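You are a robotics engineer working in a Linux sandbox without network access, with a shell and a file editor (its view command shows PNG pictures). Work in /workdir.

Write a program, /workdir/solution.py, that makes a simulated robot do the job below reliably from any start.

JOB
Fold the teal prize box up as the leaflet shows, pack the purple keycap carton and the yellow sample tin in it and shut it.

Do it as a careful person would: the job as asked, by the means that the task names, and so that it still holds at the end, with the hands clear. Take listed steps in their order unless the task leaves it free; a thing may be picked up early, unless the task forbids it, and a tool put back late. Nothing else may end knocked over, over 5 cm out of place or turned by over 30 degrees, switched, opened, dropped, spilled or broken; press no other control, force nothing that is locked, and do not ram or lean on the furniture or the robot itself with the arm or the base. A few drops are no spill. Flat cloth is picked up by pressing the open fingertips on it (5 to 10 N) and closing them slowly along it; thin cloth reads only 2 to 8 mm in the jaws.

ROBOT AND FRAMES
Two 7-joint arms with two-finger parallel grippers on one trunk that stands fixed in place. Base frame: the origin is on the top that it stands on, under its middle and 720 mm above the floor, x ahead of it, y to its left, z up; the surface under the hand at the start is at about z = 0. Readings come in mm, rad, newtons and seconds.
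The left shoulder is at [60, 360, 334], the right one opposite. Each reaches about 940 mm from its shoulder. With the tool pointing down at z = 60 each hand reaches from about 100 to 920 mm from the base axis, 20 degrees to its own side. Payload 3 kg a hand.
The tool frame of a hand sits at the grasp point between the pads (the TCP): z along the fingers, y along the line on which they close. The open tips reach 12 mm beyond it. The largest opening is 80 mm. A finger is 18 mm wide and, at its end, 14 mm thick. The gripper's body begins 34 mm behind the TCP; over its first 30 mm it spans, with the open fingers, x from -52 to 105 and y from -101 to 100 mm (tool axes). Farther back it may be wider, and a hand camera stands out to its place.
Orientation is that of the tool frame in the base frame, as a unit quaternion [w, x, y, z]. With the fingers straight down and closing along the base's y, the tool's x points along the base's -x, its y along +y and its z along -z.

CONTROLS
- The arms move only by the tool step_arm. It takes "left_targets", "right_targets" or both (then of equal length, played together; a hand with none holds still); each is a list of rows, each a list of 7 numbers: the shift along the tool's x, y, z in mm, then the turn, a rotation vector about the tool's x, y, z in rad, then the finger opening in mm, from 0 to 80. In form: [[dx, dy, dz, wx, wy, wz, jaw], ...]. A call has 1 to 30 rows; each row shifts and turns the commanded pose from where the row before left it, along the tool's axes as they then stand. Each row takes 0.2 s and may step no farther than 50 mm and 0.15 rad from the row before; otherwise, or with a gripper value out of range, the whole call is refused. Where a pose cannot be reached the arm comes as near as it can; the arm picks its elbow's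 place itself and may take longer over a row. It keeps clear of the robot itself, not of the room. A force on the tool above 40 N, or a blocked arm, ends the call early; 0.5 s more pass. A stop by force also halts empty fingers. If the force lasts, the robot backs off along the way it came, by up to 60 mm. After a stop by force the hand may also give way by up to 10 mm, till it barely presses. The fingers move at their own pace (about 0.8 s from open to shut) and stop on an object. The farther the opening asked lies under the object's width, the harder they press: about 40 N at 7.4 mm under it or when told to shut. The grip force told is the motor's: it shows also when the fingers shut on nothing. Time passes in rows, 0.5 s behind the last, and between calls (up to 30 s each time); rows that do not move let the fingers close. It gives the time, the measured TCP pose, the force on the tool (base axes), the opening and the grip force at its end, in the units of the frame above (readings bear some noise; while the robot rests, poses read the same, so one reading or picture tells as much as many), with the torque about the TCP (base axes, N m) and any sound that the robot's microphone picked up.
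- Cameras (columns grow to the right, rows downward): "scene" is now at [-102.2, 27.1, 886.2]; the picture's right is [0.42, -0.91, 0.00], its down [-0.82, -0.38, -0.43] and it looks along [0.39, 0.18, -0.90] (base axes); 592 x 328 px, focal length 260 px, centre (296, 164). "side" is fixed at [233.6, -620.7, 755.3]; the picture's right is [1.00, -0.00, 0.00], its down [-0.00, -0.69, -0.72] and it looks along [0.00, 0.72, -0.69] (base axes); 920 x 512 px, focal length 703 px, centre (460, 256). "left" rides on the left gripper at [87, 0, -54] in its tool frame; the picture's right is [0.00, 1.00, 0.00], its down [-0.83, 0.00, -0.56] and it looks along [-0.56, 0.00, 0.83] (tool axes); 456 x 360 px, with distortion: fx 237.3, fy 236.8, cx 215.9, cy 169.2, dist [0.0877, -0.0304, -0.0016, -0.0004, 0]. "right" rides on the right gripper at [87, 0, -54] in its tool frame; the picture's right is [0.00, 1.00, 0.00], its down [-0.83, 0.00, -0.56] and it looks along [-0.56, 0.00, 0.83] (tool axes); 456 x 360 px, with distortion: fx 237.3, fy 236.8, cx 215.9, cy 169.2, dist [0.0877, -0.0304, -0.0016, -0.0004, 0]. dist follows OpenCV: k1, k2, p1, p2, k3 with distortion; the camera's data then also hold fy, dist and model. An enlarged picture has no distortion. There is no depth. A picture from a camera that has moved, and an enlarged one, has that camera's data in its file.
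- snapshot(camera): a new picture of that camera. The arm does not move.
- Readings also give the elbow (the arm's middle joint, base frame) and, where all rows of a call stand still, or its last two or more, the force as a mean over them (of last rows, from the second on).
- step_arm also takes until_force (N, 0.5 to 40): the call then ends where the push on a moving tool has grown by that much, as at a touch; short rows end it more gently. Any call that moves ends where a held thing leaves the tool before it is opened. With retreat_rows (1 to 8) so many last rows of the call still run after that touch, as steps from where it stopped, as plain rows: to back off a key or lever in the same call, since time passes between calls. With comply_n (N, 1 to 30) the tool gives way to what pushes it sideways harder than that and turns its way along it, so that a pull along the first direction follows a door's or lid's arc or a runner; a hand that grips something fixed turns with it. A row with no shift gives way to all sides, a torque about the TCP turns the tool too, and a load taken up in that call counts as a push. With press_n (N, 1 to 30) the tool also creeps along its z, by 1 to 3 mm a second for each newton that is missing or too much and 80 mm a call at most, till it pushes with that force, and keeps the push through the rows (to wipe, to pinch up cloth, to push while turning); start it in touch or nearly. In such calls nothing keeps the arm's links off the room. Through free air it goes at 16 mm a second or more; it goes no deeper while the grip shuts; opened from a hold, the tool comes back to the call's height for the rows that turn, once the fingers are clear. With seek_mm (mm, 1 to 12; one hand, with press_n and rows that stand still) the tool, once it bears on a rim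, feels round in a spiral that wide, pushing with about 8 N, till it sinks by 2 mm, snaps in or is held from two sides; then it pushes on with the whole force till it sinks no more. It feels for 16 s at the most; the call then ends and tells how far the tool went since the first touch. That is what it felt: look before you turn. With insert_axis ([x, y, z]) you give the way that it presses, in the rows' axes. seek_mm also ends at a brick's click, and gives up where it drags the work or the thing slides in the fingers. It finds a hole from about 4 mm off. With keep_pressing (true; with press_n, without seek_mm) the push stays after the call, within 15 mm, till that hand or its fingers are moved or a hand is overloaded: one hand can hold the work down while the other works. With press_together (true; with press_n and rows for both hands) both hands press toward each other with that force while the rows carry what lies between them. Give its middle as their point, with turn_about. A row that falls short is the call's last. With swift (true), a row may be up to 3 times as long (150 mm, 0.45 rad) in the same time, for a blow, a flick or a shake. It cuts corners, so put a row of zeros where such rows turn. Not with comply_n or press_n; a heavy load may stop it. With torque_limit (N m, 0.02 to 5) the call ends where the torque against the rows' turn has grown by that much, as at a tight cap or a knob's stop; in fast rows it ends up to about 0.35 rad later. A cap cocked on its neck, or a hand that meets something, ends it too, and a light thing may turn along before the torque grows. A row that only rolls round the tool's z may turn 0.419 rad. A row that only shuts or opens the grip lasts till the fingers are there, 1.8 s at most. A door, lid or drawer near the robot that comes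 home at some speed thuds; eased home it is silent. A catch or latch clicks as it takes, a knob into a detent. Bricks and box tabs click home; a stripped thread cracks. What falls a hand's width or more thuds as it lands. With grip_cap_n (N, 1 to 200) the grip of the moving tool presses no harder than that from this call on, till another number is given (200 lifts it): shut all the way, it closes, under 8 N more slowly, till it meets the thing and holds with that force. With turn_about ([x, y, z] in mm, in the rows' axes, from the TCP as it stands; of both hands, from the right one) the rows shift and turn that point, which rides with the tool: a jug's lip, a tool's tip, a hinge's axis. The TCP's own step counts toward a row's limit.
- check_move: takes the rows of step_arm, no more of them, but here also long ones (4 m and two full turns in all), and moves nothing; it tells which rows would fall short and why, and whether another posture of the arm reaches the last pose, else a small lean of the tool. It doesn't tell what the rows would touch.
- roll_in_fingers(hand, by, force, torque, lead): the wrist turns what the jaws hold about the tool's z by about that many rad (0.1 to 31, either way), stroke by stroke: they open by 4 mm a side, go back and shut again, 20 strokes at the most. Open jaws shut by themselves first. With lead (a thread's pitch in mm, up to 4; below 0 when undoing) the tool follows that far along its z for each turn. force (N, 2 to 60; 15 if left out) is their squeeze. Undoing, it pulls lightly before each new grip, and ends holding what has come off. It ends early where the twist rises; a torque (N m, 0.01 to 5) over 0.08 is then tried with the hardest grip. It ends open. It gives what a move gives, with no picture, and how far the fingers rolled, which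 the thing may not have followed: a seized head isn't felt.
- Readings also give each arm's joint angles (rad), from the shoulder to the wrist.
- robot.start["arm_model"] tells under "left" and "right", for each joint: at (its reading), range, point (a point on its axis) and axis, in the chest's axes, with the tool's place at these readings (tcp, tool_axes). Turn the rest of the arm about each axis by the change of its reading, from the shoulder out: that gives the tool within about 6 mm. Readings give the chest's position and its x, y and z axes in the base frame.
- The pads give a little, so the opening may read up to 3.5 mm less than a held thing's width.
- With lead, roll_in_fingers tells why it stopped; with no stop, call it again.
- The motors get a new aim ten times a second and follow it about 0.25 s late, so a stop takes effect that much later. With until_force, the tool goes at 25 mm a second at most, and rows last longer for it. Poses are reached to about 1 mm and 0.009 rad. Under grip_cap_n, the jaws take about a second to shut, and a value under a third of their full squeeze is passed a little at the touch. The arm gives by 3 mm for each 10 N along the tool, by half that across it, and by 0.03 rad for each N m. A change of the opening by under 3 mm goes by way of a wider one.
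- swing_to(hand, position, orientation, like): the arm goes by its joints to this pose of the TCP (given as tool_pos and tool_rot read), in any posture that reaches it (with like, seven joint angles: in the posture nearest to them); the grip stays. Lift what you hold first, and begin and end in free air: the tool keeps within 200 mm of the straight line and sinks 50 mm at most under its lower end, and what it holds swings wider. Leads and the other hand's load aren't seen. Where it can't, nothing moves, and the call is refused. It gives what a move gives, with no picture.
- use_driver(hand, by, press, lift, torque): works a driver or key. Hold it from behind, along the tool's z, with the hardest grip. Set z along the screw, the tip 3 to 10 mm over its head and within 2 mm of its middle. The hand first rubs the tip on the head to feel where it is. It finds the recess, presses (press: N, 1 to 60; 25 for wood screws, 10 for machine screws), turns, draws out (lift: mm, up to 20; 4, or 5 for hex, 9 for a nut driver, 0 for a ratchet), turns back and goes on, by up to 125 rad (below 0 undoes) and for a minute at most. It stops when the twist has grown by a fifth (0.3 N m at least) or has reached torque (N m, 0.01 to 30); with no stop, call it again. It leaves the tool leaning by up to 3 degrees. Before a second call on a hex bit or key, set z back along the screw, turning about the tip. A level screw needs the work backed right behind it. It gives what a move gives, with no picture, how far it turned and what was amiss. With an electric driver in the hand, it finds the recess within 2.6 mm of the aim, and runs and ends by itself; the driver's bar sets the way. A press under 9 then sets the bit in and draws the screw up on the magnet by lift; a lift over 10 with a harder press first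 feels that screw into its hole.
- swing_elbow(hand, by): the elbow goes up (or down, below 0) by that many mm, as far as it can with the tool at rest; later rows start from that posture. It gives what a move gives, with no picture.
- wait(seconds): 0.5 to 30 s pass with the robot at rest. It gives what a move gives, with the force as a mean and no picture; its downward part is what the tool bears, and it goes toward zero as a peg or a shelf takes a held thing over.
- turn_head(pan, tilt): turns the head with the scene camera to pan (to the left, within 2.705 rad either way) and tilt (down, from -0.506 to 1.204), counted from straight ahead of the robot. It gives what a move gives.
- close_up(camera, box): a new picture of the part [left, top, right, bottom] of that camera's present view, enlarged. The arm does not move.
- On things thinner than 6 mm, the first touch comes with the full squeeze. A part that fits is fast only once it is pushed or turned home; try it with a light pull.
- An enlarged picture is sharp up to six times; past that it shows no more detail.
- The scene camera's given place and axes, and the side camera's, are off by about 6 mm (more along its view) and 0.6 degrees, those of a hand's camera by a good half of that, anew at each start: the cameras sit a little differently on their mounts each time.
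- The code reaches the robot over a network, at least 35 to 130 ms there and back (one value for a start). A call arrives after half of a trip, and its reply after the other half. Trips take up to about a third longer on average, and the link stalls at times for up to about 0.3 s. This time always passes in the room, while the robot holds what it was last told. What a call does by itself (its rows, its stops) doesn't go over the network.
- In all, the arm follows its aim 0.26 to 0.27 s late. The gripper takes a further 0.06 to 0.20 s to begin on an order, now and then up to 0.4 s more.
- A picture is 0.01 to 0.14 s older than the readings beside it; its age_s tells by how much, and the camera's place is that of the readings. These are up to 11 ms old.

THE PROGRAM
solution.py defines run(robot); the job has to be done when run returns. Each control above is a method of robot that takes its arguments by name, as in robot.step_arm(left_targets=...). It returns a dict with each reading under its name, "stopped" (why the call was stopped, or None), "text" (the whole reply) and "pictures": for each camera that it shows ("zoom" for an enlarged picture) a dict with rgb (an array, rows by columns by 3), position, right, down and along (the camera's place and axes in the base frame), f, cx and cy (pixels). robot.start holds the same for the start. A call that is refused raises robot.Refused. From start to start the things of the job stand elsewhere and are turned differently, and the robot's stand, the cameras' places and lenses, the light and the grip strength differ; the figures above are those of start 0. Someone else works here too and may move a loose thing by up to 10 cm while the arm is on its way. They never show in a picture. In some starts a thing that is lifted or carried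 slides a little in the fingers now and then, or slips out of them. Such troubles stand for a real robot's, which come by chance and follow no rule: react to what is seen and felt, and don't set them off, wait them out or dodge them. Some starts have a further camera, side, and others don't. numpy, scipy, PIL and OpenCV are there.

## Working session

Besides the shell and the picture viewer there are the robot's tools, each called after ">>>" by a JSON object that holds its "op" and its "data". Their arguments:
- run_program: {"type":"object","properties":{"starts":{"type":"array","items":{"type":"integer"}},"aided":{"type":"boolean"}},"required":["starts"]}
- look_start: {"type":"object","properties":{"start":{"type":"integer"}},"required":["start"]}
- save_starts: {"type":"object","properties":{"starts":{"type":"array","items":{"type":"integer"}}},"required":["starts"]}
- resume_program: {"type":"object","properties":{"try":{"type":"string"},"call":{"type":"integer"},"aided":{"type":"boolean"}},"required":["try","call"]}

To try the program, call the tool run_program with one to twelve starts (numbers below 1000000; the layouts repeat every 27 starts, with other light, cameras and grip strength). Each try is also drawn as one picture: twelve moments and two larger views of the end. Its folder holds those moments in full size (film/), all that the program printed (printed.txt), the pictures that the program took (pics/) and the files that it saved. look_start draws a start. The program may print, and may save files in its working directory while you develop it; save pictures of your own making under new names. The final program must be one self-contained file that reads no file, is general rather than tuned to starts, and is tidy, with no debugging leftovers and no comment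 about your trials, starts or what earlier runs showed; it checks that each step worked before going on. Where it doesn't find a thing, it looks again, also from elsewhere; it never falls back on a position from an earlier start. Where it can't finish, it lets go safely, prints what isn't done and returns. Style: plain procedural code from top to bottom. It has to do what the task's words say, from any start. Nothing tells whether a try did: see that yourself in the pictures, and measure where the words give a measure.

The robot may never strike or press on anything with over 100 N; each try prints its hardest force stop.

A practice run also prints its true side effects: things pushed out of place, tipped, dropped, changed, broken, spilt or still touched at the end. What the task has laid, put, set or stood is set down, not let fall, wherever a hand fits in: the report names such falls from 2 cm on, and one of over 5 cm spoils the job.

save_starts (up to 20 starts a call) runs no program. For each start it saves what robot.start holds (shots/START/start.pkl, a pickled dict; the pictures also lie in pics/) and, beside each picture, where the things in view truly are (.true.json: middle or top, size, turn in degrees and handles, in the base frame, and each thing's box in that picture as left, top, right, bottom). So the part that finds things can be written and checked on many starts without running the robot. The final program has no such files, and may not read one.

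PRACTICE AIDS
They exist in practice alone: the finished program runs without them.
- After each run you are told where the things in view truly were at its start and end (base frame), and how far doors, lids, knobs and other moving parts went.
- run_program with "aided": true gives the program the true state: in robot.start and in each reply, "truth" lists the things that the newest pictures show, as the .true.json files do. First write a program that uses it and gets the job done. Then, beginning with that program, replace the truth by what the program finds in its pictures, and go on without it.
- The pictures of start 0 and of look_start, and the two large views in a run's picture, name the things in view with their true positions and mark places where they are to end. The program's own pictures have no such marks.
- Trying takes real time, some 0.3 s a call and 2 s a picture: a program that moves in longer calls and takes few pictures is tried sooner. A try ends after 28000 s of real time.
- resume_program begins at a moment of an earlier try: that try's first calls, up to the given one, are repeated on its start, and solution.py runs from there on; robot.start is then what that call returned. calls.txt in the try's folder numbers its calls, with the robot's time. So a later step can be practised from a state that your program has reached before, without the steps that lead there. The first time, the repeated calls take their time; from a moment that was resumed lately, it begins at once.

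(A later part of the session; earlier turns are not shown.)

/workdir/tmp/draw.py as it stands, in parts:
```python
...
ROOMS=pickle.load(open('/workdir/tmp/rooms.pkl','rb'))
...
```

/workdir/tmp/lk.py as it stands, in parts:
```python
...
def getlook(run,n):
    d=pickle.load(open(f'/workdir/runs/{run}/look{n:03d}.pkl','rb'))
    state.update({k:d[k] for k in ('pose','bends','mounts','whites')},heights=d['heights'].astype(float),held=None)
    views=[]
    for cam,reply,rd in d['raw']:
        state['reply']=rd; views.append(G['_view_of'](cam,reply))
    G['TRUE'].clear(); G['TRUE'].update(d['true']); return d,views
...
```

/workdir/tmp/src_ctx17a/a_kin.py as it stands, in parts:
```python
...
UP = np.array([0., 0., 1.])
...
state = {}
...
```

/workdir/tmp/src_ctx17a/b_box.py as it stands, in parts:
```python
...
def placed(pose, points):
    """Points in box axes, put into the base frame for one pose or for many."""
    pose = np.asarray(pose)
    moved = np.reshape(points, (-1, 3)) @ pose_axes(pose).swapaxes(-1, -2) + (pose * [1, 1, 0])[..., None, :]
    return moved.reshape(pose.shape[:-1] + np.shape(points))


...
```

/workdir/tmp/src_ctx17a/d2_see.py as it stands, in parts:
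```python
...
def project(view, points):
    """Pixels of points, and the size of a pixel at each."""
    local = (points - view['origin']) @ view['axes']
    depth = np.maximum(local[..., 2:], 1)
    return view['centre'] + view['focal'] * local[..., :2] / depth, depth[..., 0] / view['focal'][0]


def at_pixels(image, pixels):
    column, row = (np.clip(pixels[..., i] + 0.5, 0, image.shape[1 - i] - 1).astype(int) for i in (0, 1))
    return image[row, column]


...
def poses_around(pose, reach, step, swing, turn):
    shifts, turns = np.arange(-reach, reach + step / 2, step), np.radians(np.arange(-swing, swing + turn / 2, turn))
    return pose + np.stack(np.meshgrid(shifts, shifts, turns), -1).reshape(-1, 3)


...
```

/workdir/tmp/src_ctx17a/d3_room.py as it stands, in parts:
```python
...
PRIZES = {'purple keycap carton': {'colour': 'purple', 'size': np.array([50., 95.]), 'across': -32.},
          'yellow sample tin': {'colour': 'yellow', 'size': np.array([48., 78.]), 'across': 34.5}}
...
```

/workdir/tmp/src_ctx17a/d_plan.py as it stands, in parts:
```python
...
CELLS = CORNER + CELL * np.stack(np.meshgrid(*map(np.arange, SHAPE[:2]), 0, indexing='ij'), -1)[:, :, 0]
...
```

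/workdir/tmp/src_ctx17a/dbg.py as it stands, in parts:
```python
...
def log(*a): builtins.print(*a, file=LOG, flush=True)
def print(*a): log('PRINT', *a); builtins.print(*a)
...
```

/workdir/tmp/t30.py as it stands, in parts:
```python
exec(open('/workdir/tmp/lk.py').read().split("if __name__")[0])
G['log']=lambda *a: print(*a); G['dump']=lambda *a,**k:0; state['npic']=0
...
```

```bash
cd /workdir && cat src/d_plan.py; cat tmp/lk.py tmp/resurvey.py src/dbg.py
```

```text
# ---------------------------------------------------------------- planning

CELL = 10.
CORNER = np.array([-400., -900., 0.])
SHAPE = (135, 181, 75)
CELLS = CORNER + CELL * np.stack(np.meshgrid(*map(np.arange, SHAPE[:2]), 0, indexing='ij'), -1)[:, :, 0]
GRID = [np.arange(40., 561, 20), np.arange(-440., 501, 20), np.radians(np.arange(-180., 180, 10))]
POSES = np.stack(np.meshgrid(*GRID, indexing='ij'), -1)
HOVER = 105.
TWISTS = np.array([0., 0.35, -0.35, 0.7, -0.7, 0.87, -0.87, 1.05, -1.05])
ROOMY = 22.
HALF_WAY = -50.
THIN = np.array([8.])
HOME = np.array([-1.15, -0.3, 0., 2.2, 0., 1.25, -0.5])


def lookup(field, points):
    index = (points - CORNER)[..., :field.ndim] / CELL
    return ndimage.map_coordinates(field, np.moveaxis(index, -1, 0), order=1, mode='nearest')


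def least_over_grid(field, points):
    """For each pose of the grid, the least value of a map under these points of the box."""
    fine = ndimage.zoom(field, [(2 * n - 1) / n for n in field.shape], order=1)
    rows, columns = (np.round((GRID[i] - CORNER[i]) * 2 / CELL).astype(int) for i in (0, 1))
    least = np.empty(POSES.shape[:3])
    for i, yaw in enumerate(GRID[2]):
        shift = np.round(placed([0, 0, yaw], points) * 2 / CELL).astype(int)
        least[..., i] = fine[np.clip(rows[:, None, None] + shift[:, 0], 0, fine.shape[0] - 1),
                             np.clip(columns[:, None] + shift[:, 1], 0, fine.shape[1] - 1)].min(-1)
    return least


def map_room(heights, table):
    """Turn a map of the things' heights and of the table top into distances, with the robot's stand added."""
    z = CELL * np.arange(SHAPE[2])
    x, y = CELLS[..., 0, None], CELLS[..., 1, None]
    pole = np.hypot(x + 0.2 * np.maximum(z - 130, 0), y) < np.where(z <= 130, 44, 28)
    feet = np.hypot(x - np.clip(x, -20, 60), np.abs(y) - 360)
    shoulders = np.sqrt((x - SHOULDER[0]) ** 2 + (np.abs(y) + SHOULDER[1]) ** 2 + (z - SHOULDER[2]) ** 2) < 100
    solid = ((z < heights[..., None]) & (heights[..., None] > 0)) | pole | shoulders | (feet < np.where(z < 180, 105, 78)) & (z < 280)
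    state['space'] = (CELL * ndimage.distance_transform_edt(~solid) - CELL / 2).astype('f4')
    state['stand'] = signed_distance(((np.hypot(x, y) < 50) | (feet < 103))[..., 0])
    state['ground'] = signed_distance(heights > 0)
    state['table'] = -signed_distance(table)


def signed_distance(inside):
    return CELL * np.where(inside, 0.5 - ndimage.distance_transform_edt(inside), ndimage.distance_transform_edt(~inside) - 0.5)


def ball_gap(a, b, ra=WIDE, rb=WIDE):
    """Smallest gap between two sets of balls."""
    square = (a * a).sum(-1)[..., :, None] + (b * b).sum(-1)[..., None, :] - 2 * a @ b.swapaxes(-1, -2)
    return (np.sqrt(np.maximum(square, 0)) - ra[:, None] - rb).min((-1, -2))


def freedom(hand, q, by_joints=False):
    """The room that an arm has toward its joints' ends, singular postures, the things around and itself, and its balls."""
    balls, jacobian = chain(hand, q)[2:]
    room = slack(q)
    if not by_joints:
        strain = np.trace(np.linalg.inv(jacobian @ jacobian.swapaxes(-1, -2) + 1e-6 * np.eye(6)), axis1=-1, axis2=-2)
        room = np.minimum(room, 350 * (strain ** -0.5 - 0.025))
    around = (lookup(state['space'], balls[..., FIRST_FREE:, :]) - RADII[FIRST_FREE:]).min(-1)
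    above = (balls[..., FIRST_FREE:FIRST_WRIST + 6, 2] - RADII[FIRST_FREE:FIRST_WRIST + 6]).min(-1) - 55
    own = ball_gap(balls[..., :FIRST_FREE, :], balls[..., FIRST_WRIST:, :], RADII[:FIRST_FREE], RADII[FIRST_WRIST:]) - 28
    return np.min([room, around, above, own], 0), balls


def body_gap(p, R, points, jaw=None):
    """Gap between the gripper's body and points or the table, in the same axes. With jaw, the fingers count for points that stand up."""
    local = (points - p) @ R
    outside = np.maximum(BODY[:, 0] - local[:, None], local[:, None] - BODY[:, 1]).max(-1).min()
    if jaw is not None:
        beside = np.abs(local[points[:, 2] > 12] - [0, 0, -11]) - [PAD[0] + 3, jaw / 2 + PAD[1] + 3, 23]
        outside = min(outside, beside.max(-1).min(initial=99))
    return min(outside, p[2] + np.minimum(BODY[:, 0] * R[2], BODY[:, 1] * R[2]).sum(-1).min())


def from_refused(hand, q):
    """How far postures are from the swings that the robot has refused."""
    return np.abs(q[..., None, :] - np.reshape(state['refused'][hand], (-1, 7))).max(-1).min(-1, initial=9.)


def ways(hand, options, poses, keep):
    """For each box pose, the best few postures in which an arm can go through the key poses of one of the options."""
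    if not options:
        return {}
    p = placed(poses, np.array([[key[0] for key in option['keys']] for option in options]))
    R = pose_axes(poses)[:, None, None] @ np.array([[key[1] for key in option['keys']] for option in options])
    hand_balls = p[..., None, :] + (BALLS[6][:, :3] - LINKS[6]) @ R.swapaxes(-1, -2)
    near = (lookup(state['space'], hand_balls) - BALLS[6][:, 3]).min((-1, -2))
    on_table = lookup(state['table'], placed(poses, np.array([option['spot'] for option in options])))
    which, choice = np.nonzero((near > 0) & (on_table > 25))
    q = posture(hand, p[which, choice][:, None], R[which, choice][:, None], TWISTS[:, None])
    fair = (slack(q).min(-1) > 8) & (np.abs(np.diff(q[..., [4, 5, 6]], axis=-2)).max((-1, -2), initial=0) < 1.2)
    pair, twist = np.nonzero(fair & (np.cumsum(fair, 1) <= (9 if len(poses) == 1 else 3)))
    q, which, choice = q[pair, twist], which[pair], choice[pair]
    p, R, room = p[which, choice], R[which, choice], np.full(len(q), 99.)
    for k in range(1, q.shape[1] if len(poses) == 1 and len(q) else 0):
        q[:, k], turn = q[:, k - 1], Rotation.from_matrix(R[:, k] @ R[:, k - 1].swapaxes(1, 2)).as_rotvec()
        for part in (0.25, 0.5, 0.75, 1):
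            goal = p[:, k - 1] + part * (p[:, k] - p[:, k - 1])
            q[:, k] = follow(hand, q[:, k], goal, Rotation.from_rotvec(part * turn).as_matrix() @ R[:, k - 1])
            room = np.minimum(room, freedom(hand, q[:, k])[0])
    at_keys, balls = freedom(hand, q)
    room = np.minimum(room, at_keys.min(-1))
    room[from_refused(hand, q[:, 0]) < 0.15] = 0
    liking = np.array([option.get('cost', 0.) for option in options])[choice] + 3 * np.abs(TWISTS[twist])
    liking += 25 * (np.clip(q[:, 0, 0] - 1.55, 0, None) + np.clip(-0.6 - q[:, 0, 1], 0, None))
    for missed in state['missed'][hand]:
        liking += 12 * (np.abs(q[:, 0] - missed).max(-1) < 0.4)
    order = np.lexsort((liking - np.minimum(room, ROOMY), which))
    best = {}
    for i in order[room[order] > 0]:
        if len(best.setdefault(which[i], [])) < keep:
            best[which[i]].append(i)
    return {n: {'room': room[i], 'cost': liking[i], 'q': q[i], 'balls': balls[i], 'choice': choice[i]} for n, i in best.items()}


def assignments(step, poses):
    """For each box pose, the best way to share a step between the arms: a score and each role's hand, option and posture.

    A single pose is searched more thoroughly. Where only the working hand has a way, the score is HALF_WAY.
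    """
    results = [(-99., None)] * len(poses)
    holders = step.get('holder', []) + step.get('spare holder', []) * (len(poses) == 1)
    for worker in step.get('hands', HANDS):
        working = ways(worker, step['worker'], poses, 40 if len(poses) == 1 else 8)
        open_poses = sorted(working)
        if not open_poses:
            continue
        if 'holder' not in step:
            for n, work in working.items():
                room = np.minimum(work['room'], ball_gap(work['balls'], chain(OTHER[worker], HOME)[2]).min(-1))
                score = np.where(room > 7, np.minimum(room, ROOMY) - 0.5 * work['cost'], -99)
                w = score.argmax()
                if score[w] > results[n][0]:
                    results[n] = score[w], {'worker': dict(step['worker'][work['choice'][w]], hand=worker, q=work['q'][w])}
            continue
        holding = ways(OTHER[worker], holders, poses[open_poses], 400 if len(poses) == 1 else 16)
        for i, held in holding.items():
            n = open_poses[i]
            work = working[n]
            a = held['balls']
            gaps = np.transpose([np.minimum(ball_gap(a[:, -1:], b).min(-1), ball_gap(a[:, 0], b[0])) for b in work['balls']])
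            room = np.minimum(np.minimum(held['room'][:, None], work['room']), gaps)
            score = np.where(room > 7, np.minimum(room, ROOMY) - 0.5 * (held['cost'][:, None] + work['cost']),
                             HALF_WAY + np.clip(room, -99, 0) / 5)
            h, w = np.unravel_index(score.argmax(), score.shape)
            if score[h, w] > results[n][0]:
                results[n] = score[h, w], None if room[h, w] <= 7 else {
                    'holder': dict(holders[held['choice'][h]], hand=OTHER[worker], q=held['q'][h]),
                    'worker': dict(step['worker'][work['choice'][w]], hand=worker, q=work['q'][w])}
    return results


def joints(hand):
    return reading(hand, 'joint angles')


def find_route(hand, start, goal, other):
    """Postures that take an arm and its load from start to goal, clear of the things, the box and the other arm; or None.

    Routes grow from both ends toward random postures until two of them meet.
    """
    case = hand, start, goal, other  #D
    other = chain(OTHER[hand], other)[2]
    if ball_gap(chain(hand, goal)[2], other) < 2:
        return None
    box = rim_points(state['bends'])
    box = np.vstack([placed(state['pose'], box[box[:, 2] > 70][::2]), -999 * UP])
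    random, ends = state['random'], np.array([start, goal])

    def room_of(q):
        room, balls = freedom(hand, q, by_joints=True)
        if hand not in free_hands():
            p, R = chain(hand, q)[:2]
            prize = p[..., None, :] + state['held']['corners'] @ R.swapaxes(-1, -2)
            room = np.min([room, lookup(state['space'], prize).min(-1) - 10, prize[..., 2].min(-1) - 55,
                           ball_gap(prize, other, THIN), ball_gap(prize, box, THIN, THIN)], 0)
        return np.min([room, ball_gap(balls, other), (balls[..., 2] - RADII).min(-1) - 62, ball_gap(balls, box, RADII, THIN),
                       70 * from_refused(hand, q)], 0)

    def advance(a, b):
        q = np.linspace(a, b, int(np.abs(b - a).max() / 0.09) + 6, axis=1)
        wanted = np.minimum((room_of(ends) - 3 + 60 * np.abs(q[..., None, :] - ends).max(-1)).min(-1), 25) - attempt / 3
        count = np.cumprod(room_of(q) > wanted, 1).sum(1)
        return q[np.arange(len(q)), np.maximum(count - 2, 0) + (count == q.shape[1])], count == q.shape[1]

    def apart(a, b):
        return np.linalg.norm((a - b) * [1.5, 1.5, 1, 1, 0.5, 0.5, 0.3], axis=-1)

    trees, targets = ([[start]], [[goal]]), ends.mean(0)[None]
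    for attempt in range(36):
        met = np.ones(len(targets), bool)
        for tree in trees:
            tips = np.array([route[-1] for route in tree])
            nearest = apart(targets[:, None], tips).argmin(1)
            reached, arrived = advance(tips[nearest], targets)
            tree += [tree[i] + [q] for i, q in zip(nearest, reached)]
            met &= arrived
        routes = [np.array(trees[0][i] + trees[1][i][-2::-1]) for i in np.nonzero(met)[0] - len(targets)]
        if routes:
            route = min(routes, key=lambda route: apart(route[1:], route[:-1]).sum())
            kept = [0]
            while kept[-1] < len(route) - 1:
                ahead = route[kept[-1] + 1:]
                kept.append(kept[-1] + 1 + np.nonzero(advance(np.tile(route[kept[-1]], (len(ahead), 1)), ahead)[1])[0].max(initial=0))
            return route[kept]
        p, R = chain(hand, ends)[:2]
        lifted = follow(hand, np.tile(ends, (6, 1, 1)), p + random.uniform([-30, -30, 0], [30, 30, 150], (6, 2, 3)), R)
        mixed = random.dirichlet([1, 1, 0.2 + attempt / 10], 24) @ np.vstack([lifted[0], HOME])
        grown = np.array([tree[i][-1] for tree in trees for i in random.integers(len(tree), size=8)])
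        targets = np.vstack([*lifted, *state['passed'][hand][-6:], mixed + random.normal(0, 0.1 * min(attempt, 6), (24, 7)),
                             grown + random.normal(0, 0.15, (16, 7))])
        targets = np.clip(targets, LOW + 0.1, HIGH - 0.1)
    trace_route(case)  #D
    return None


def travel(goals):
    """Take the arms by their joints to these postures, one after the other; if need be, one first makes way for the other."""
    for attempt in range(6):
        now = {hand: joints(hand) for hand in HANDS}
        moves = [(hand, q) for hand, q in goals.items() if np.abs(q - now[hand]).max() > 0.02][::(-1) ** attempt]
        orders = [moves, moves[::-1]][:len(moves) or 1] + [
            [(hand, HOME), (OTHER[hand], goals.get(OTHER[hand], now[OTHER[hand]])), (hand, goals.get(hand, now[hand]))]
            for hand in HANDS]
        for order in orders:
            postures, routes = dict(now), []
            for hand, q in order:
                route = find_route(hand, postures[hand], q, postures[OTHER[hand]])
                if route is None:
                    break
                postures[hand] = q
                routes.append((hand, route))
            else:
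                break
        else:
            break
        if all(swing(hand, q) for hand, route in routes for q0, q1 in zip(route, route[1:]) if np.abs(q1 - q0).max() > 0.02
               for q in np.linspace(q0, q1, int(np.abs(q1 - q0).max() / 1.4) + 2)[1:]):
            return
    for hand, q in goals.items():
        state['missed'][hand].append(q)
    raise Trouble('the arms have no free way')


def park():
    """Take both arms out of the way, at a second go if something stops them."""
    goals = {hand: HOME for hand in sorted(HANDS, key=lambda hand: np.abs(joints(hand) - HOME)[:2].sum())}
    try:
        travel(goals)
    except Trouble:
        back_off()
        travel(goals)
import sys,pickle,os
exec(open('/workdir/tmp/draw.py').read())
def getlook(run,n):
    d=pickle.load(open(f'/workdir/runs/{run}/look{n:03d}.pkl','rb'))
    state.update({k:d[k] for k in ('pose','bends','mounts','whites')},heights=d['heights'].astype(float),held=None)
    views=[]
    for cam,reply,rd in d['raw']:
        state['reply']=rd; views.append(G['_view_of'](cam,reply))
    G['TRUE'].clear(); G['TRUE'].update(d['true']); return d,views
def show(views,fits,path='/workdir/tmp/m.png'):
    ims=[]
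    for v in views:
        im=v['rgb'].clip(0,255).astype('u1')[...,::-1].copy(); im[~v['clear']]//=2
        for (pose,b),c in zip(fits,((0,0,255),(0,255,255),(255,0,255))):
            for name,(R,t) in panel_frames(b).items():
                cv2.polylines(im,[project(v,placed(pose,PANELS[name]['outline']@R.T+t))[0].round().astype('i4')],True,c,1)
        ims.append(cv2.resize(im,None,fx=360/im.shape[0],fy=360/im.shape[0],interpolation=cv2.INTER_AREA))
    cv2.imwrite(path,np.hstack(ims))
if __name__=='__main__':
    d,views=getlook(sys.argv[1],int(sys.argv[2]))
    tb={n:a for n,a in true_bends().items() if n in PANELS}
    print({short(n):a for n,a in tb.items()},'\n',{short(n):round(float(a)) for n,a in d['bends'].items()},d['outcome'])
    show(views,[(d['pose'],d['bends']|(d['outcome'] or {})),(true_pose(),tb)])
import sys,pickle,os,json,re,glob,ast
exec(open('/workdir/tmp/draw.py').read())
def survey_views(run):
    d=f'/workdir/runs/{run}/'
    blocks=[b for b in open(d+'full.txt').read().split('\n\n') if 'left_joint' in b or 'joint angles' in b]
    calls=[l.split() for l in open(d+'calls.txt')]
    reps=[]
    for b in blocks:
        r={}
        for l in b.split('\n'):
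            m=re.match(r'(t|left_joint angles|right_joint angles|left_opening|right_opening): (.*)',l)
            if m: r[m[1]]=ast.literal_eval(m[2])
        reps.append(r)
    snaps=[float(c[1]) for c in calls if c[3]=='snapshot'][:7]
    files=sorted(f for f in glob.glob(d+'pics/*.png') if not os.path.basename(f).startswith('000'))[:7]
    views=[]
    state.update(mounts=np.zeros((3,6)),whites=np.ones((3,3),'f4'),heights=np.zeros(SHAPE[:2]),held=None,bends={},pose=np.zeros(3),random=np.random.default_rng(0),prizes=dict.fromkeys(PRIZES),refused={'left':[],'right':[]},missed={'left':[],'right':[]},passed={'left':[],'right':[]},tries=Counter())
    state['lid home']=False
    for t,f in zip(snaps,files):
        state['reply']=[r for r in reps if r['t']<=t+0.01][-1]
        cam=f[:-4].split('_')[-1]; shot=json.load(open(f[:-4]+'.json')); shot['rgb']=cv2.imread(f)[...,::-1].copy()
        views.append(G['_view_of'](cam,{'pictures':{cam:shot}}))
    return views
if __name__=='__main__':
    ims=[]
    for run in sys.argv[1:]:
        views=survey_views(run)
        print(run,make_out_room(views),state['pose'],state['prizes'],state['leaflet'],state['whites'].round(3).tolist()); update_map()
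        im=canvas(); drawbox(im,state['pose'],{},(0,120,0)); ims.append(im)
        ims2=[cv2.resize(v['rgb'].clip(0,255).astype('u1')[...,::-1]//np.where(v['plain']>0,1,2).astype('u1')[...,None],(362,270)) for v in views]+[np.zeros((270,362,3),'u1')]
        ims[-1]=np.hstack([im,np.vstack([np.hstack(ims2[:3]),np.hstack(ims2[3:6])])])
    cv2.imwrite('/workdir/tmp/m.png',np.vstack(ims))


# ---- debugging layer
import time, pickle, builtins
np.set_printoptions(precision=1, suppress=True, linewidth=200)
LOG = open('log.txt', 'w')
FULL = open('full.txt', 'w')
TRUE = {}
SPLIT = 5
SABOTAGE = ()
def log(*a): builtins.print(*a, file=LOG, flush=True)
def print(*a): log('PRINT', *a); builtins.print(*a)
def absorb(reply):
    for t in reply.get('truth') or []: TRUE[t['name'].replace('teal prize box', '').strip()] = t
_note = note
def note(reply):
    builtins.print(reply['text'], '\n', file=FULL, flush=True)
    absorb(reply)
    return _note(reply)
_view_of = view_of
def view_of(camera, reply):
    absorb(reply); state['npic'] = state.get('npic', 0) + 1
    return dict(_view_of(camera, reply), raw=(camera, {'pictures': reply['pictures']}, {k: v for k, v in state['reply'].items() if 'joint a' in k or 'opening' in k}))
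def true_bends():
    return {n: t['now'] for n, t in TRUE.items() if 'now' in t}
def true_pose():
    b = TRUE['']; return np.array([b['centre'][0], b['centre'][1], np.radians(b['yaw'])])
def short(n): return ''.join(w[0] for w in n.split()).upper()
def angles():
    if '' not in TRUE: return ''
    return ' '.join(f"{short(n)}={a:.0f}" for n, a in sorted(true_bends().items()) if abs(a) > 0.4) + ' @' + str([TRUE[''].get(k) for k in ('centre', 'yaw', 'tilt')]).replace('.0', '')
def trace_move(hand, p, reply):
    B = pose_axes(state.get('pose', np.zeros(3))).T; m = tool_pose(hand)[0]; c = state.get('pose', np.zeros(3)) * [1, 1, 0]
    extra = [l[:130] for l in reply['text'].split('\n') if l and not l.startswith(('left_', 'right_', 'chest', 'head', 't:', 'stopped', 'stops so', 'left joints', 'right joints')) and 'changed by as' not in l]
    stop = 'STOP ' + str(reply['stopped'])[11:70] if reply['stopped'] else ''
    log(f"  t{reply['t']:.0f} {hand[0]}", B @ (m - c), 'e', B @ (m - p), 'F', B @ reading(hand, 'contact_force'), 'j', reply[hand + '_opening'], stop, extra or '')
def trace_swing(hand, q, reply):
    d = np.abs(joints(hand) - q).max()
    log(f"  t{reply['t']:.0f} {hand[0]} swing dq {d:.2f} e", tool_pose(hand)[0] - aim(hand)[0], reply['stopped'] or '')
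def ang(text=''): log('    >', text, angles(), state['reply'].get('sound') or '')
def pose_error(pose, true):
    return np.append(((pose - true) * [1, 1, 0] @ pose_axes(true))[:2], np.degrees(wrapped(pose[2] - true[2])))
def dump(kind, views, **more):
    state['ndump'] = state.get('ndump', 0) + 1
    pickle.dump(dict(kind=kind, raw=[v['raw'] for v in views], true=dict(TRUE), **{k: state[k] for k in ('pose', 'bends', 'mounts', 'whites')},
                     heights=state['heights'].astype('f2'), **more), open('look%03d.pkl' % state['ndump'], 'wb'))
    return state['ndump']
def trace_look(kind, fit, views, outcome=None):
    err = pose_error(fit['pose'], true_pose()) if '' in TRUE else ''
    log('LOOK', dump(kind, views, outcome=outcome), kind, 'pic', state['npic'], 'share %.2f len %d' % (fit['share'], fit['length']), 'moved', pose_error(fit['pose'], state['pose']), 'err', err,
        {short(n): (round(float(a)), round(float(fit['bends'][n])), true_bends().get(n)) for n, a in (outcome or {}).items()} or '')
def trace_prize(name, seen, views):
    t = TRUE.get(name); err = pose_error(seen, np.array([*t['centre'][:2], np.radians(t['yaw'])])) if t and seen is not None else seen
    log('PRIZE', dump(name, views), name, 'score %.2f' % state.get('score', 0), 'err', err)
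def trace_plan(name, score, plan):
    log('PLAN', name, round(score), 't', state['reply']['t'], state['pose'] * [1, 1, 57.3], {r: (plan[r]['hand'], plan[r]['spot'].round(), plan[r]['keys'][1][1][:, 0], plan[r]['keys'][1][1][:, 2]) for r in plan})
def trace_route(case):
    log('NOROUTE', case[0], [q.round(2).tolist() for q in case[1:]])
    pickle.dump((case, {k: state.get(k) for k in ('pose', 'bends', 'heights', 'table top', 'prizes', 'board')}), open('route%d.pkl' % (time.time() * 100 % 1e7), 'wb'))
```

```bash
cd /workdir && ls runs/086_start104/pics | tail -60 | tr '\n' ' '; ls runs/086_start104/*.pkl | tail -12; grep -n "LOOK\|PRIZE\|PRINT\|PLAN" runs/086_start104/log.txt | tail -24 | cut -c1-200; cat tmp/draw.py | head -20; grep -n "def put_step" -A32 src/e_steps.py; grep -n "def holds_prize" -B2 -A14 src/c_move.py
```

```text
929_right.json 929_right.png 931_right.json 931_right.png 935_scene.json 935_scene.png 937_scene.json 937_scene.png 939_scene.json 939_scene.png 941_left.json 941_left.png 943_left.json 943_left.png 945_left.json 945_left.png 948_right.json 948_right.png 950_right.json 950_right.png 952_right.json 952_right.png 954_zoom.json 954_zoom.png 955_scene.json 955_scene.png 957_scene.json 957_scene.png 959_left.json 959_left.png 961_left.json 961_left.png 963_left.json 963_left.png 967_right.json 967_right.png 969_right.json 969_right.png 971_right.json 971_right.png 974_scene.json 974_scene.png 976_scene.json 976_scene.png 978_left.json 978_left.png 980_left.json 980_left.png 982_left.json 982_left.png 986_right.json 986_right.png 988_right.json 988_right.png 990_right.json 990_right.png 996_scene.json 996_scene.png 998_scene.json 998_scene.png runs/086_start104/look058.pkl
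runs/086_start104/look059.pkl
runs/086_start104/look060.pkl
runs/086_start104/look061.pkl
runs/086_start104/look062.pkl
runs/086_start104/look063.pkl
runs/086_start104/look064.pkl
runs/086_start104/look065.pkl
runs/086_start104/look066.pkl
runs/086_start104/look067.pkl
runs/086_start104/route6552990.pkl
runs/086_start104/route6560562.pkl
760:LOOK 50 park pic 128 share 0.69 len 4228 moved [7.8 1.3 1.7] err  
761:LOOK 51 park pic 128 share 0.72 len 4186 moved [ 0.1  1.  -0.2] err  {'BW': (14, 16, None)}
772:LOOK 52 park pic 135 share 0.79 len 18410 moved [-0.9 -2.1  0.1] err  
773:LOOK 53 park pic 135 share 0.80 len 18410 moved [-0.9 -2.1  0.1] err  
774:LOOK 54 park pic 135 share 0.79 len 18410 moved [-0.9 -2.1  0.1] err  {'RLW': (98, 102, None)}
806:PLAN yellow sample tin 24 t 1476.7 [202.1 -19.6 -60. ] {'worker': ('left', array([0., 0., 0.]), array([0. , 1. , 0.2]), array([ 0. ,  0.2, -1. ]))}
812:PRIZE 55 yellow sample tin score 0.58 err None
814:PRIZE 56 yellow sample tin score 0.58 err None
815:PRINT yellow sample tin: the yellow sample tin is not where it was
819:LOOK 57 park pic 165 share 0.83 len 1792 moved [ 0.3  2.1 -0.2] err  
852:PRINT Looking again, since the yellow sample tin is not to be found.
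853:LOOK 58 park pic 192 share 0.81 len 1848 moved [ 0.   0.6 -0.1] err  
854:LOOK 59 park pic 193 share 0.71 len 4312 moved [ 0.3  0.8 -0.1] err  
855:LOOK 60 park pic 193 share 0.71 len 4312 moved [ 0.3  0.8 -0.1] err  
856:LOOK 61 park pic 193 share 0.72 len 4284 moved [ 0.3  0.8 -0.1] err  {'RLW': (98, 100, None)}
867:LOOK 62 park pic 200 share 0.79 len 17626 moved [-0.8 -1.5  0.1] err  
868:LOOK 63 park pic 200 share 0.80 len 17556 moved [-0.8 -1.4  0.1] err  
869:LOOK 64 park pic 200 share 0.79 len 17766 moved [-0.8 -1.4  0.1] err  {'RLW': (98, 102, None)}
901:PLAN yellow sample tin 23 t 1728.4 [202.4 -19.1 -60.1] {'worker': ('left', array([0., 0., 0.]), array([ 0. , -1. ,  0.2]), array([ 0. , -0.2, -1. ]))}
907:PRIZE 65 yellow sample tin score 0.58 err None
909:PRIZE 66 yellow sample tin score 0.58 err None
910:PRINT yellow sample tin: the yellow sample tin is not where it was
915:LOOK 67 park pic 230 share 0.85 len 1834 moved [ 0.9  1.5 -0. ] err  
949:PRINT Not finished, since the yellow sample tin is not to be found. Not done: yellow sample tin, lid.
import pickle,os,sys
os.chdir('/workdir/tmp'); G={}; exec(open('/workdir/solution.py').read(),G); globals().update({k:v for k,v in G.items() if k!='print' and not k.startswith('__')})
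ROOMS=pickle.load(open('/workdir/tmp/rooms.pkl','rb'))
def load(s):
    state.update(pickle.loads(pickle.dumps(ROOMS[s]))); state.update(held=None,random=np.random.default_rng(0)); update_map()
def px(p): p=np.asarray(p); return np.stack([(900-p[...,1])*.4,(950-p[...,0])*.4],-1).round().astype('i4')
def canvas():
    im=np.full(SHAPE[:2]+(3,),90,'u1'); im[state['table top']]=200; im[state['heights']>0]=(60,60,220); im[state['heights']>150]=(0,0,120); im[state['stand']<0]=(30,30,30)
    im=cv2.resize(im[::-1,::-1],None,fx=4,fy=4,interpolation=0)
    for n,p in state['prizes'].items():
        h=PRIZES[n]['size']/2; cv2.fillPoly(im,[px(placed(p,np.array([[a*h[0],b*h[1],0] for a,b in((1,1),(1,-1),(-1,-1),(-1,1))])))],(200,0,150) if 'purple' in n else (0,220,220))
    for y in(360,-360): cv2.circle(im,tuple(px([60,y]).tolist()),int(267*.4),(0,150,0),1)
    return im
def drawbox(im,pose,bends,c):
    for name,(R,t) in panel_frames(bends).items(): cv2.polylines(im,[px(placed(pose,PANELS[name]['outline']@R.T+t))],True,c,1)
243:def put_step(name):
244-    """Putting a prize into the box. If no grip that suits the box gets at it, it is first put on a free spot of the table."""
245-    pick = state['held'] or best_pick(name, [hold for hold in HOLDS if box_places(name, hold)], 5) or best_pick(name, HOLDS, -50)
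246-    if not pick:
247-        raise Trouble('no hand can get at the %s' % name)
248-    return {'worker': box_places(name, pick['hold']) or table_places(name, pick['hold']), 'hands': (pick['hand'],), 'pick': pick}
249-
250-
251-def on_lid(back, lid, R, lap):
252-    """Tool position that puts the closed fingertips behind the lid, lap from its front edge, at these folding angles."""
253-    part = PANELS['lid']
254-    return against(dict(part, hinge=about('back wall', part['hinge'], back)), back + lid, R, lap)
255-
256-
257-def astride_lid(lid, R, jaw=LID_JAW):
258-    """Tool position with one open finger on the lid, which stands at this angle, and the other behind the back wall.
259-
260-    With a wider jaw, the latter stands off the wall.
261-    """
262-    across = np.cross(R[:, 2], U) * np.sign(np.cross(R[:, 2], U)[2])
263-    middle = (78 + SLIP) * V + LID_JAW / 2 * across * V
264-    edges = middle + np.outer([LID_JAW / 2, LID_JAW / 2 + PAD[1]], across)
265-    heights = 54.6 + (76.5 - edges[:, 1]) / np.tan(np.radians(lid)) + 1.5 / np.sin(np.radians(lid))
266-    return middle + UP * (heights - edges[:, 2]).max() - TIP * R[:, 2] - (jaw - LID_JAW) / 2 * across
267-
268-
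269-def on_flap(lid, flap, R, down):
270-    """Tool position that puts the fingertips' upper edge on the outside of the flap, this far down from its crease."""
271-    F, t = panel_frames({'back wall': 90, 'lid': lid, 'lid flap': flap})['lid flap']
272-    return F @ [0, 272.7 + down, 0] + t - TIP * R[:, 2] + PAD[0] * R[:, 0] + SLIP * V
273-
274-
275-def lid_step(bends):
26-
27-
28:def holds_prize(hand):
29-    return 36 < reading(hand, 'opening') < 58
30-
31-
32-def free_hands():
33-    return [hand for hand in HANDS if not state['held'] or state['held']['hand'] != hand]
34-
35-
36-def stepped(poses, step, turn):
37-    """Fill in a list of tool poses so that no step is longer than given."""
38-    path = [poses[0]]
39-    for (p0, R0), (p1, R1) in zip(poses, poses[1:]):
40-        twist = Rotation.from_matrix(R0.T @ R1).as_rotvec()
41-        count = int(max(np.linalg.norm(p1 - p0) / step, np.linalg.norm(twist) / turn) + 0.999) or 1
42-        path += [(p0 + (p1 - p0) * k, R0 @ Rotation.from_rotvec(twist * k).as_matrix())
```

```bash
cd /workdir && python3 - <<'E'
import cv2,numpy as np,glob
fs=['runs/086_start104/pics/'+n for n in ('720_left.png','732_left.png','734_left.png','760_left.png','941_left.png','943_left.png')]
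ims=[cv2.imread(f) for f in fs]
print([i is not None for i in ims])
ims=[i for i in ims if i is not None]
while len(ims)<6: ims.append(ims[0]*0)
cv2.imwrite('tmp/m.png',np.vstack([np.hstack(ims[:3]),np.hstack(ims[3:6])]))
E
ls runs/086_start104/pics | grep png | awk -F_ '$1>=700 && $1<800' | tr '\n' ' '; grep -i "tin" runs/086_start104/*.txt | grep -iv "log.txt\|full.txt\|printed" | head -5 | cut -c1-300; cat shots/23/pics/*scene.true.json 2>/dev/null | head -c 1500
```

```text
[True, True, True, True, True, True]
701_zoom.png 708_left.png 720_left.png 723_zoom.png 724_scene.png 728_scene.png 730_left.png 732_left.png 734_left.png 739_right.png 741_right.png 743_right.png 750_scene.png 752_scene.png 754_scene.png 756_left.png 758_left.png 760_left.png 765_right.png 767_right.png 769_right.png 773_scene.png 775_scene.png 777_scene.png 779_left.png 781_left.png 783_left.png 786_right.png 788_right.png 790_right.png 792_zoom.png 793_scene.png 795_scene.png 797_left.png 799_left.png {"time_s": 0.0, "things": [{"name": "teal prize box", "centre": [121.0, 161.0, 2.0], "size": [179.0, 153.0, 3.0], "yaw": -83.0, "tilt": 0, "foot_top_z": [0.0, 3.0], "box": [315, 200, 382, 268]}, {"name": "purple keycap carton", "centre": [94.0, 625.0, 16.0], "size": [50.0, 95.0, 17.0], "yaw": -34.0, "tilt": 0, "foot_top_z": [7.0, 24.0], "box": [280, 122, 292, 128]}, {"name": "teal prize box inside", "top": [122.0, 161.0, 3.0], "size": [152.0, 116.0], "yaw": -83.0}, {"name": "yellow sample tin", "centre": [162.0, 579.0, 16.0], "size": [48.0, 78.0, 17.0], "yaw": -34.0, "tilt": 0, "foot_top_z": [7.0, 24.0]}, {"name": "prizes board", "centre": [121.0, 593.0, 4.0], "size": [160.0, 160.0, 7.0], "yaw": -34.0, "tilt": 0, "foot_top_z": [0.0, 7.0], "box": [277, 121, 293, 129]}, {"name": "leaflet", "centre":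 [648.0, 267.0, 133.0], "size": [420.0, 193.0, 265.0], "yaw": -90.0, "tilt": 0, "foot_top_z": [0.0, 265.0], "box": [395, 63, 541, 206]}, {"name": "teal prize box right lid wing", "centre": [336.0, 80.0, 2.0], "handles": [[350.0, 64.0, 2.0]], "moves": "turns", "axis": [-0.99, -0.11, 0.0], "pivot": [330.0, 99.0, 2.0], "now": 0.0, "shut_open": [90.0, 0.0], "box": [394, 213, 426, 236]}, {"name": "teal prize box lid flap", "centre": [413.0, 195.0, 2.0], "handles": [[428.0, 196.0, 2.0]], "moves": "turns", "axis": [0.11, -0.99, 0.0], "pivot": [391.0, 192.0, 2.0], "now": -0.0, "shut_open": [90.0, 0.0], "box": [391, 173, 428, 210]}, {"name": "orange t-shirt", "centre": [358.0, 668.0, 28.0], "
```

View /workdir/tmp/m.png

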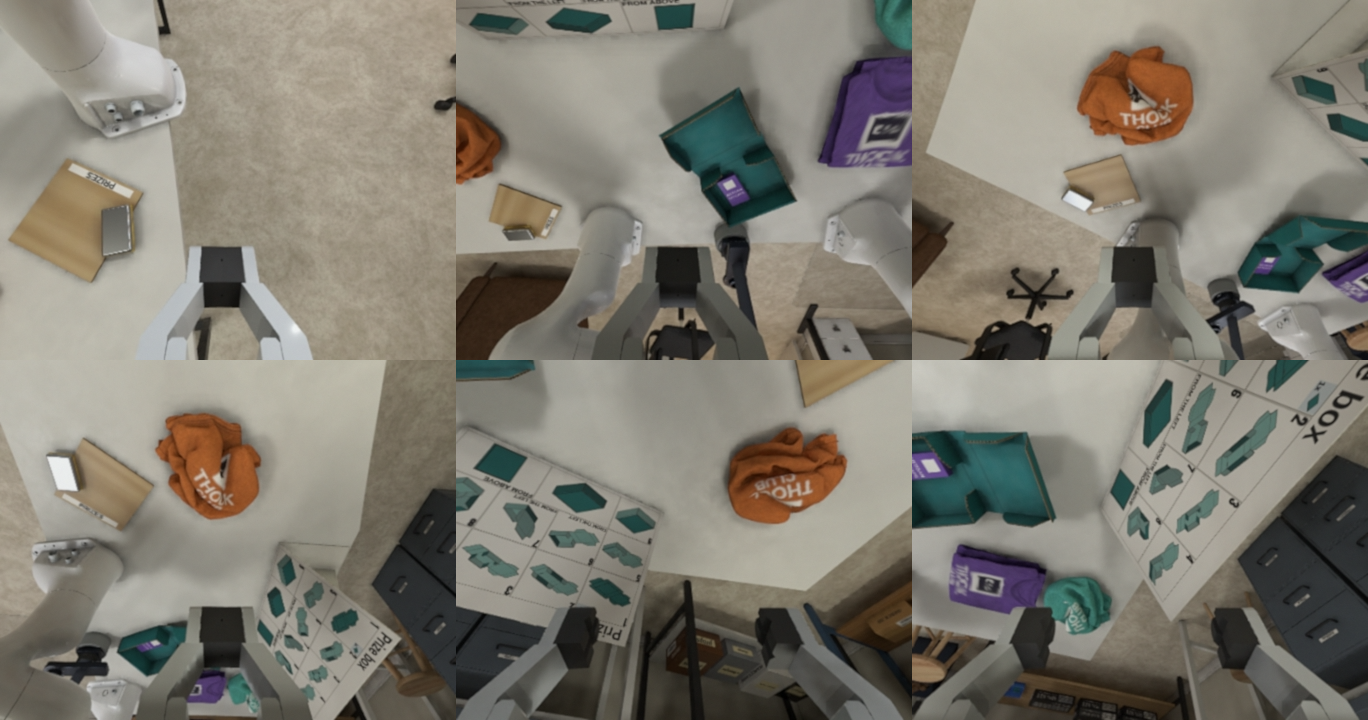

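```bash
cd /workdir && cat > tmp/bare.py <<'E'
import sys,time,glob,re
exec(open('/workdir/tmp/lk.py').read().split("if __name__")[0])
def edge_contrast(views, half, poses, gap):
    """For each pose of a colourless top, how much the least plain of its four edges stands out."""
    sides = np.array([[(s, t), (t, s)] for s in (-1, 1) for t in (-0.75, -0.4, 0, 0.4, 0.75)]).reshape(2, 5, 2, 2).swapaxes(1, 2).reshape(4, 5, 2)
    points = np.array([np.insert(sides * (half + side * gap), 2, 20, -1) for side in (-1, 1)])
    total, weights = np.zeros((len(poses), 4)), np.full((len(poses), 4), 0.5)
    for view in views:
        pixels, size = project(view, placed(poses, points))
        inner, outer = np.log(at_pixels(view['rgb'], pixels) + 15).swapaxes(0, 1)
        weight = at_pixels(view['clear'], pixels).all(1) / np.maximum(size[:, 0], 1) ** 2
        total += (weight * np.minimum(np.abs(inner - outer).max(-1) / 0.4, 1) * (np.ptp(inner, axis=-1) < 0.22)).sum(-1)
        weights += weight.sum(-1)
    return (total / weights).min(-1)
def find_bare(views, name, within):
    half = PRIZES[name]['size'] / 2
    poses = (CELLS[within][:, None] + np.outer(np.radians(np.arange(0, 180, 15)), UP)).reshape(-1, 3)
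    scores = np.concatenate([edge_contrast(views, half, part, 7) for part in np.array_split(poses, len(poses) // 4000 + 1)])
    out=[]
    for k in range(3):
        pose=poses[scores.argmax()]; s0=scores.max(); scores[np.linalg.norm((poses-pose)[:,:2],axis=1)<40]=0
        for reach, gap in ((8, 4.5), (3, 3)):
            near = poses_around(pose, reach, reach / 4, reach, reach / 4)
            s = edge_contrast(views, half, near, gap); pose = near[s.argmax()]
        out.append(((pose*[1,1,57.3]).round().tolist(),round(s0,2),round(s.max(),2)))
    return out
def room(run):
    s=int(run.split('start')[1])%27; st=pickle.loads(pickle.dumps(ROOMS[s])); return st
if __name__=='__main__':
    for a in sys.argv[1:]:
        run,n=a.split(':'); st=room(run); state.update(prizes=st['prizes']); d,views=getlook(run,int(n))
        t=time.time()
        r=find_bare(views,'yellow sample tin',st['table top']&(state['heights']==0))
        print(a,len(views),d['kind'],r,'%.1fs'%(time.time()-t),'tin was',st['prizes']['yellow sample tin'].round())
E
grep -n "def placed" -A8 src/b_box.py; python3 tmp/bare.py 086_start104:55 086_start104:56 086_start104:62 086_start104:65 086_start104:66 086_start104:52 086_start104:57; sed -n 776,820p runs/086_start104/log.txt | cut -c1-170
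```

```text
61:def placed(pose, points):
62-    """Points in box axes, put into the base frame for one pose or for many."""
63-    pose = np.asarray(pose)
64-    moved = np.reshape(points, (-1, 3)) @ pose_axes(pose).swapaxes(-1, -2) + (pose * [1, 1, 0])[..., None, :]
65-    return moved.reshape(pose.shape[:-1] + np.shape(points))
66-
67-
68-def on_box(p, R):
69-    """A tool pose in box axes, put into the base frame."""
086_start104:55 1 yellow sample tin [([50.0, 635.0, 3.0], np.float64(0.83), np.float64(0.91)), ([54.0, 582.0, 11.0], np.float64(0.32), np.float64(0.25)), ([134.0, 525.0, 51.0], np.float64(0.16), np.float64(0.15))] 0.7s tin was [155. 588.   2.]
086_start104:56 2 yellow sample tin [([51.0, 635.0, 3.0], np.float64(0.88), np.float64(0.94)), ([56.0, 659.0, 145.0], np.float64(0.36), np.float64(0.28)), ([57.0, 577.0, 18.0], np.float64(0.36), np.float64(0.26))] 1.7s tin was [155. 588.   2.]
086_start104:62 9 park [([51.0, 632.0, -3.0], np.float64(0.57), np.float64(0.47)), ([79.0, -5.0, 30.0], np.float64(0.33), np.float64(0.23)), ([402.0, -18.0, 127.0], np.float64(0.28), np.float64(0.15))] 6.9s tin was [155. 588.   2.]
086_start104:65 1 yellow sample tin [([50.0, 634.0, 3.0], np.float64(0.8), np.float64(0.91)), ([48.0, 594.0, 162.0], np.float64(0.3), np.float64(0.3)), ([73.0, 541.0, 31.0], np.float64(0.17), np.float64(0.18))] 0.7s tin was [155. 588.   2.]
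086_start104:66 2 yellow sample tin [([50.0, 635.0, 3.0], np.float64(0.89), np.float64(0.95)), ([54.0, 582.0, 11.0], np.float64(0.38), np.float64(0.26)), ([204.0, 661.0, 167.0], np.float64(0.17), np.float64(0.09))] 1.4s tin was [155. 588.   2.]
086_start104:52 9 park [([53.0, 634.0, 0.0], np.float64(0.57), np.float64(0.46)), ([79.0, -9.0, 35.0], np.float64(0.3), np.float64(0.23)), ([397.0, -20.0, 128.0], np.float64(0.26), np.float64(0.15))] 6.4s tin was [155. 588.   2.]
086_start104:57 2 park [([52.0, 631.0, 1.0], np.float64(0.86), np.float64(0.9)), ([48.0, 597.0, -4.0], np.float64(0.36), np.float64(0.35)), ([0.0, 670.0, 32.0], np.float64(0.28), np.float64(0.19))] 1.4s tin was [155. 588.   2.]
  t1386 l swing dq 0.00 e [ 0.4 -0.3  0.3] 
  t1390 l swing dq 0.00 e [-0.3  0.4 -0.2] 
  t1393 l swing dq 0.05 e [ 0.6  0.  -0.1] 
  t1394 r swing dq 0.03 e [-0.2 -0.1  0.1] 
  t1397 l swing dq 0.03 e [ 0.5 -0.4 -0.1] 
  t1400 l swing dq 0.03 e [ 0.3 -0.4 -0.5] 
  t1403 r swing dq 0.00 e [0.1 0.1 0.1] 
  t1405 r swing dq 0.00 e [ 0.3  0.2 -0.4] 
  t1409 r swing dq 0.04 e [-0.2 -0.2 -0.2] 
  t1410 l swing dq 0.02 e [ 0.3 -0.4 -0.5] 
  t1412 r swing dq 0.02 e [ 0.5  0.1 -0.2] 
  t1415 r swing dq 0.02 e [-0.5  0.2 -0.1] 
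  t1423 l swing dq 0.01 e [ 0.4 -0.3  0.3] 
  t1427 l swing dq 0.00 e [-0.1  0.8  0. ] 
  t1431 l swing dq 0.02 e [ 0.5 -0.5 -0. ] 
  t1433 l swing dq 0.01 e [ 0.1 -0.2 -0.3] 
  t1435 l swing dq 0.01 e [ 0.4 -0.5 -0.1] 
  t1438 r swing dq 0.01 e [-0.1 -0.2 -0.3] 
  t1441 r swing dq 0.01 e [ 0.4 -0.2 -0.6] 
  t1444 r swing dq 0.01 e [-0.5 -0.2 -0. ] 
  t1446 r swing dq 0.01 e [-0.1  0.  -0.1] 
  t1448 r swing dq 0.00 e [0.1 0.2 0. ] 
  t1458 l swing dq 0.00 e [ 0.4 -0.9  0. ] 
  t1460 l swing dq 0.01 e [ 0.7 -0.6  0. ] 
  t1463 l swing dq 0.02 e [0.1 0.1 0.1] 
  t1466 l swing dq 0.00 e [ 0.7 -0.5 -0.2] 
  t1468 r swing dq 0.00 e [ 0.3 -0.  -0.1] 
  t1471 r swing dq 0.01 e [ 0.5  0.2 -0.6] 
  t1474 r swing dq 0.01 e [-0.6 -0.8  0.1] 
  t1477 r swing dq 0.00 e [ 0.2 -0.   0.4] 
PLAN yellow sample tin 24 t 1476.7 [202.1 -19.6 -60. ] {'worker': ('left', array([0., 0., 0.]), array([0. , 1. , 0.2]), array([ 0. ,  0.2, -1. ]))}
  t1479 l swing dq 0.01 e [ 0.6 -0.3 -0.1] 
  t1482 l swing dq 0.03 e [-0.3  0.3 -0.3] 
  t1484 l swing dq 0.03 e [-0.5  0.4  0.2] 
  t1486 l swing dq 0.04 e [-0.5  0.4  0.3] 
  t1487 l [-549.   268.8   88.8] e [-0.6 -0.2  0.3] F [ 0.1 -0.3 -0.1] j 69.8  
PRIZE 55 yellow sample tin score 0.58 err None
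  t1488 l [-548.1  268.7  137.9] e [ 0.3 -0.2 -0.6] F [ 0.6  0.2 -0.5] j 69.8  
PRIZE 56 yellow sample tin score 0.58 err None
PRINT yellow sample tin: the yellow sample tin is not where it was
  t1490 l [-549.   269.5  168.5] e [-0.9  0.8  0.6] F [0.7 1.1 0.4] j 69.8  
  t1493 l swing dq 0.04 e [-0.4  0.9  0.2] 
  t1495 l swing dq 0.03 e [-0.1  0.3  0. ] 
LOOK 57 park pic 165 share 0.83 len 1792 moved [ 0.3  2.1 -0.2] err  
  t1497 l swing dq 0.03 e [-0.1  0.4  0. ] 
```

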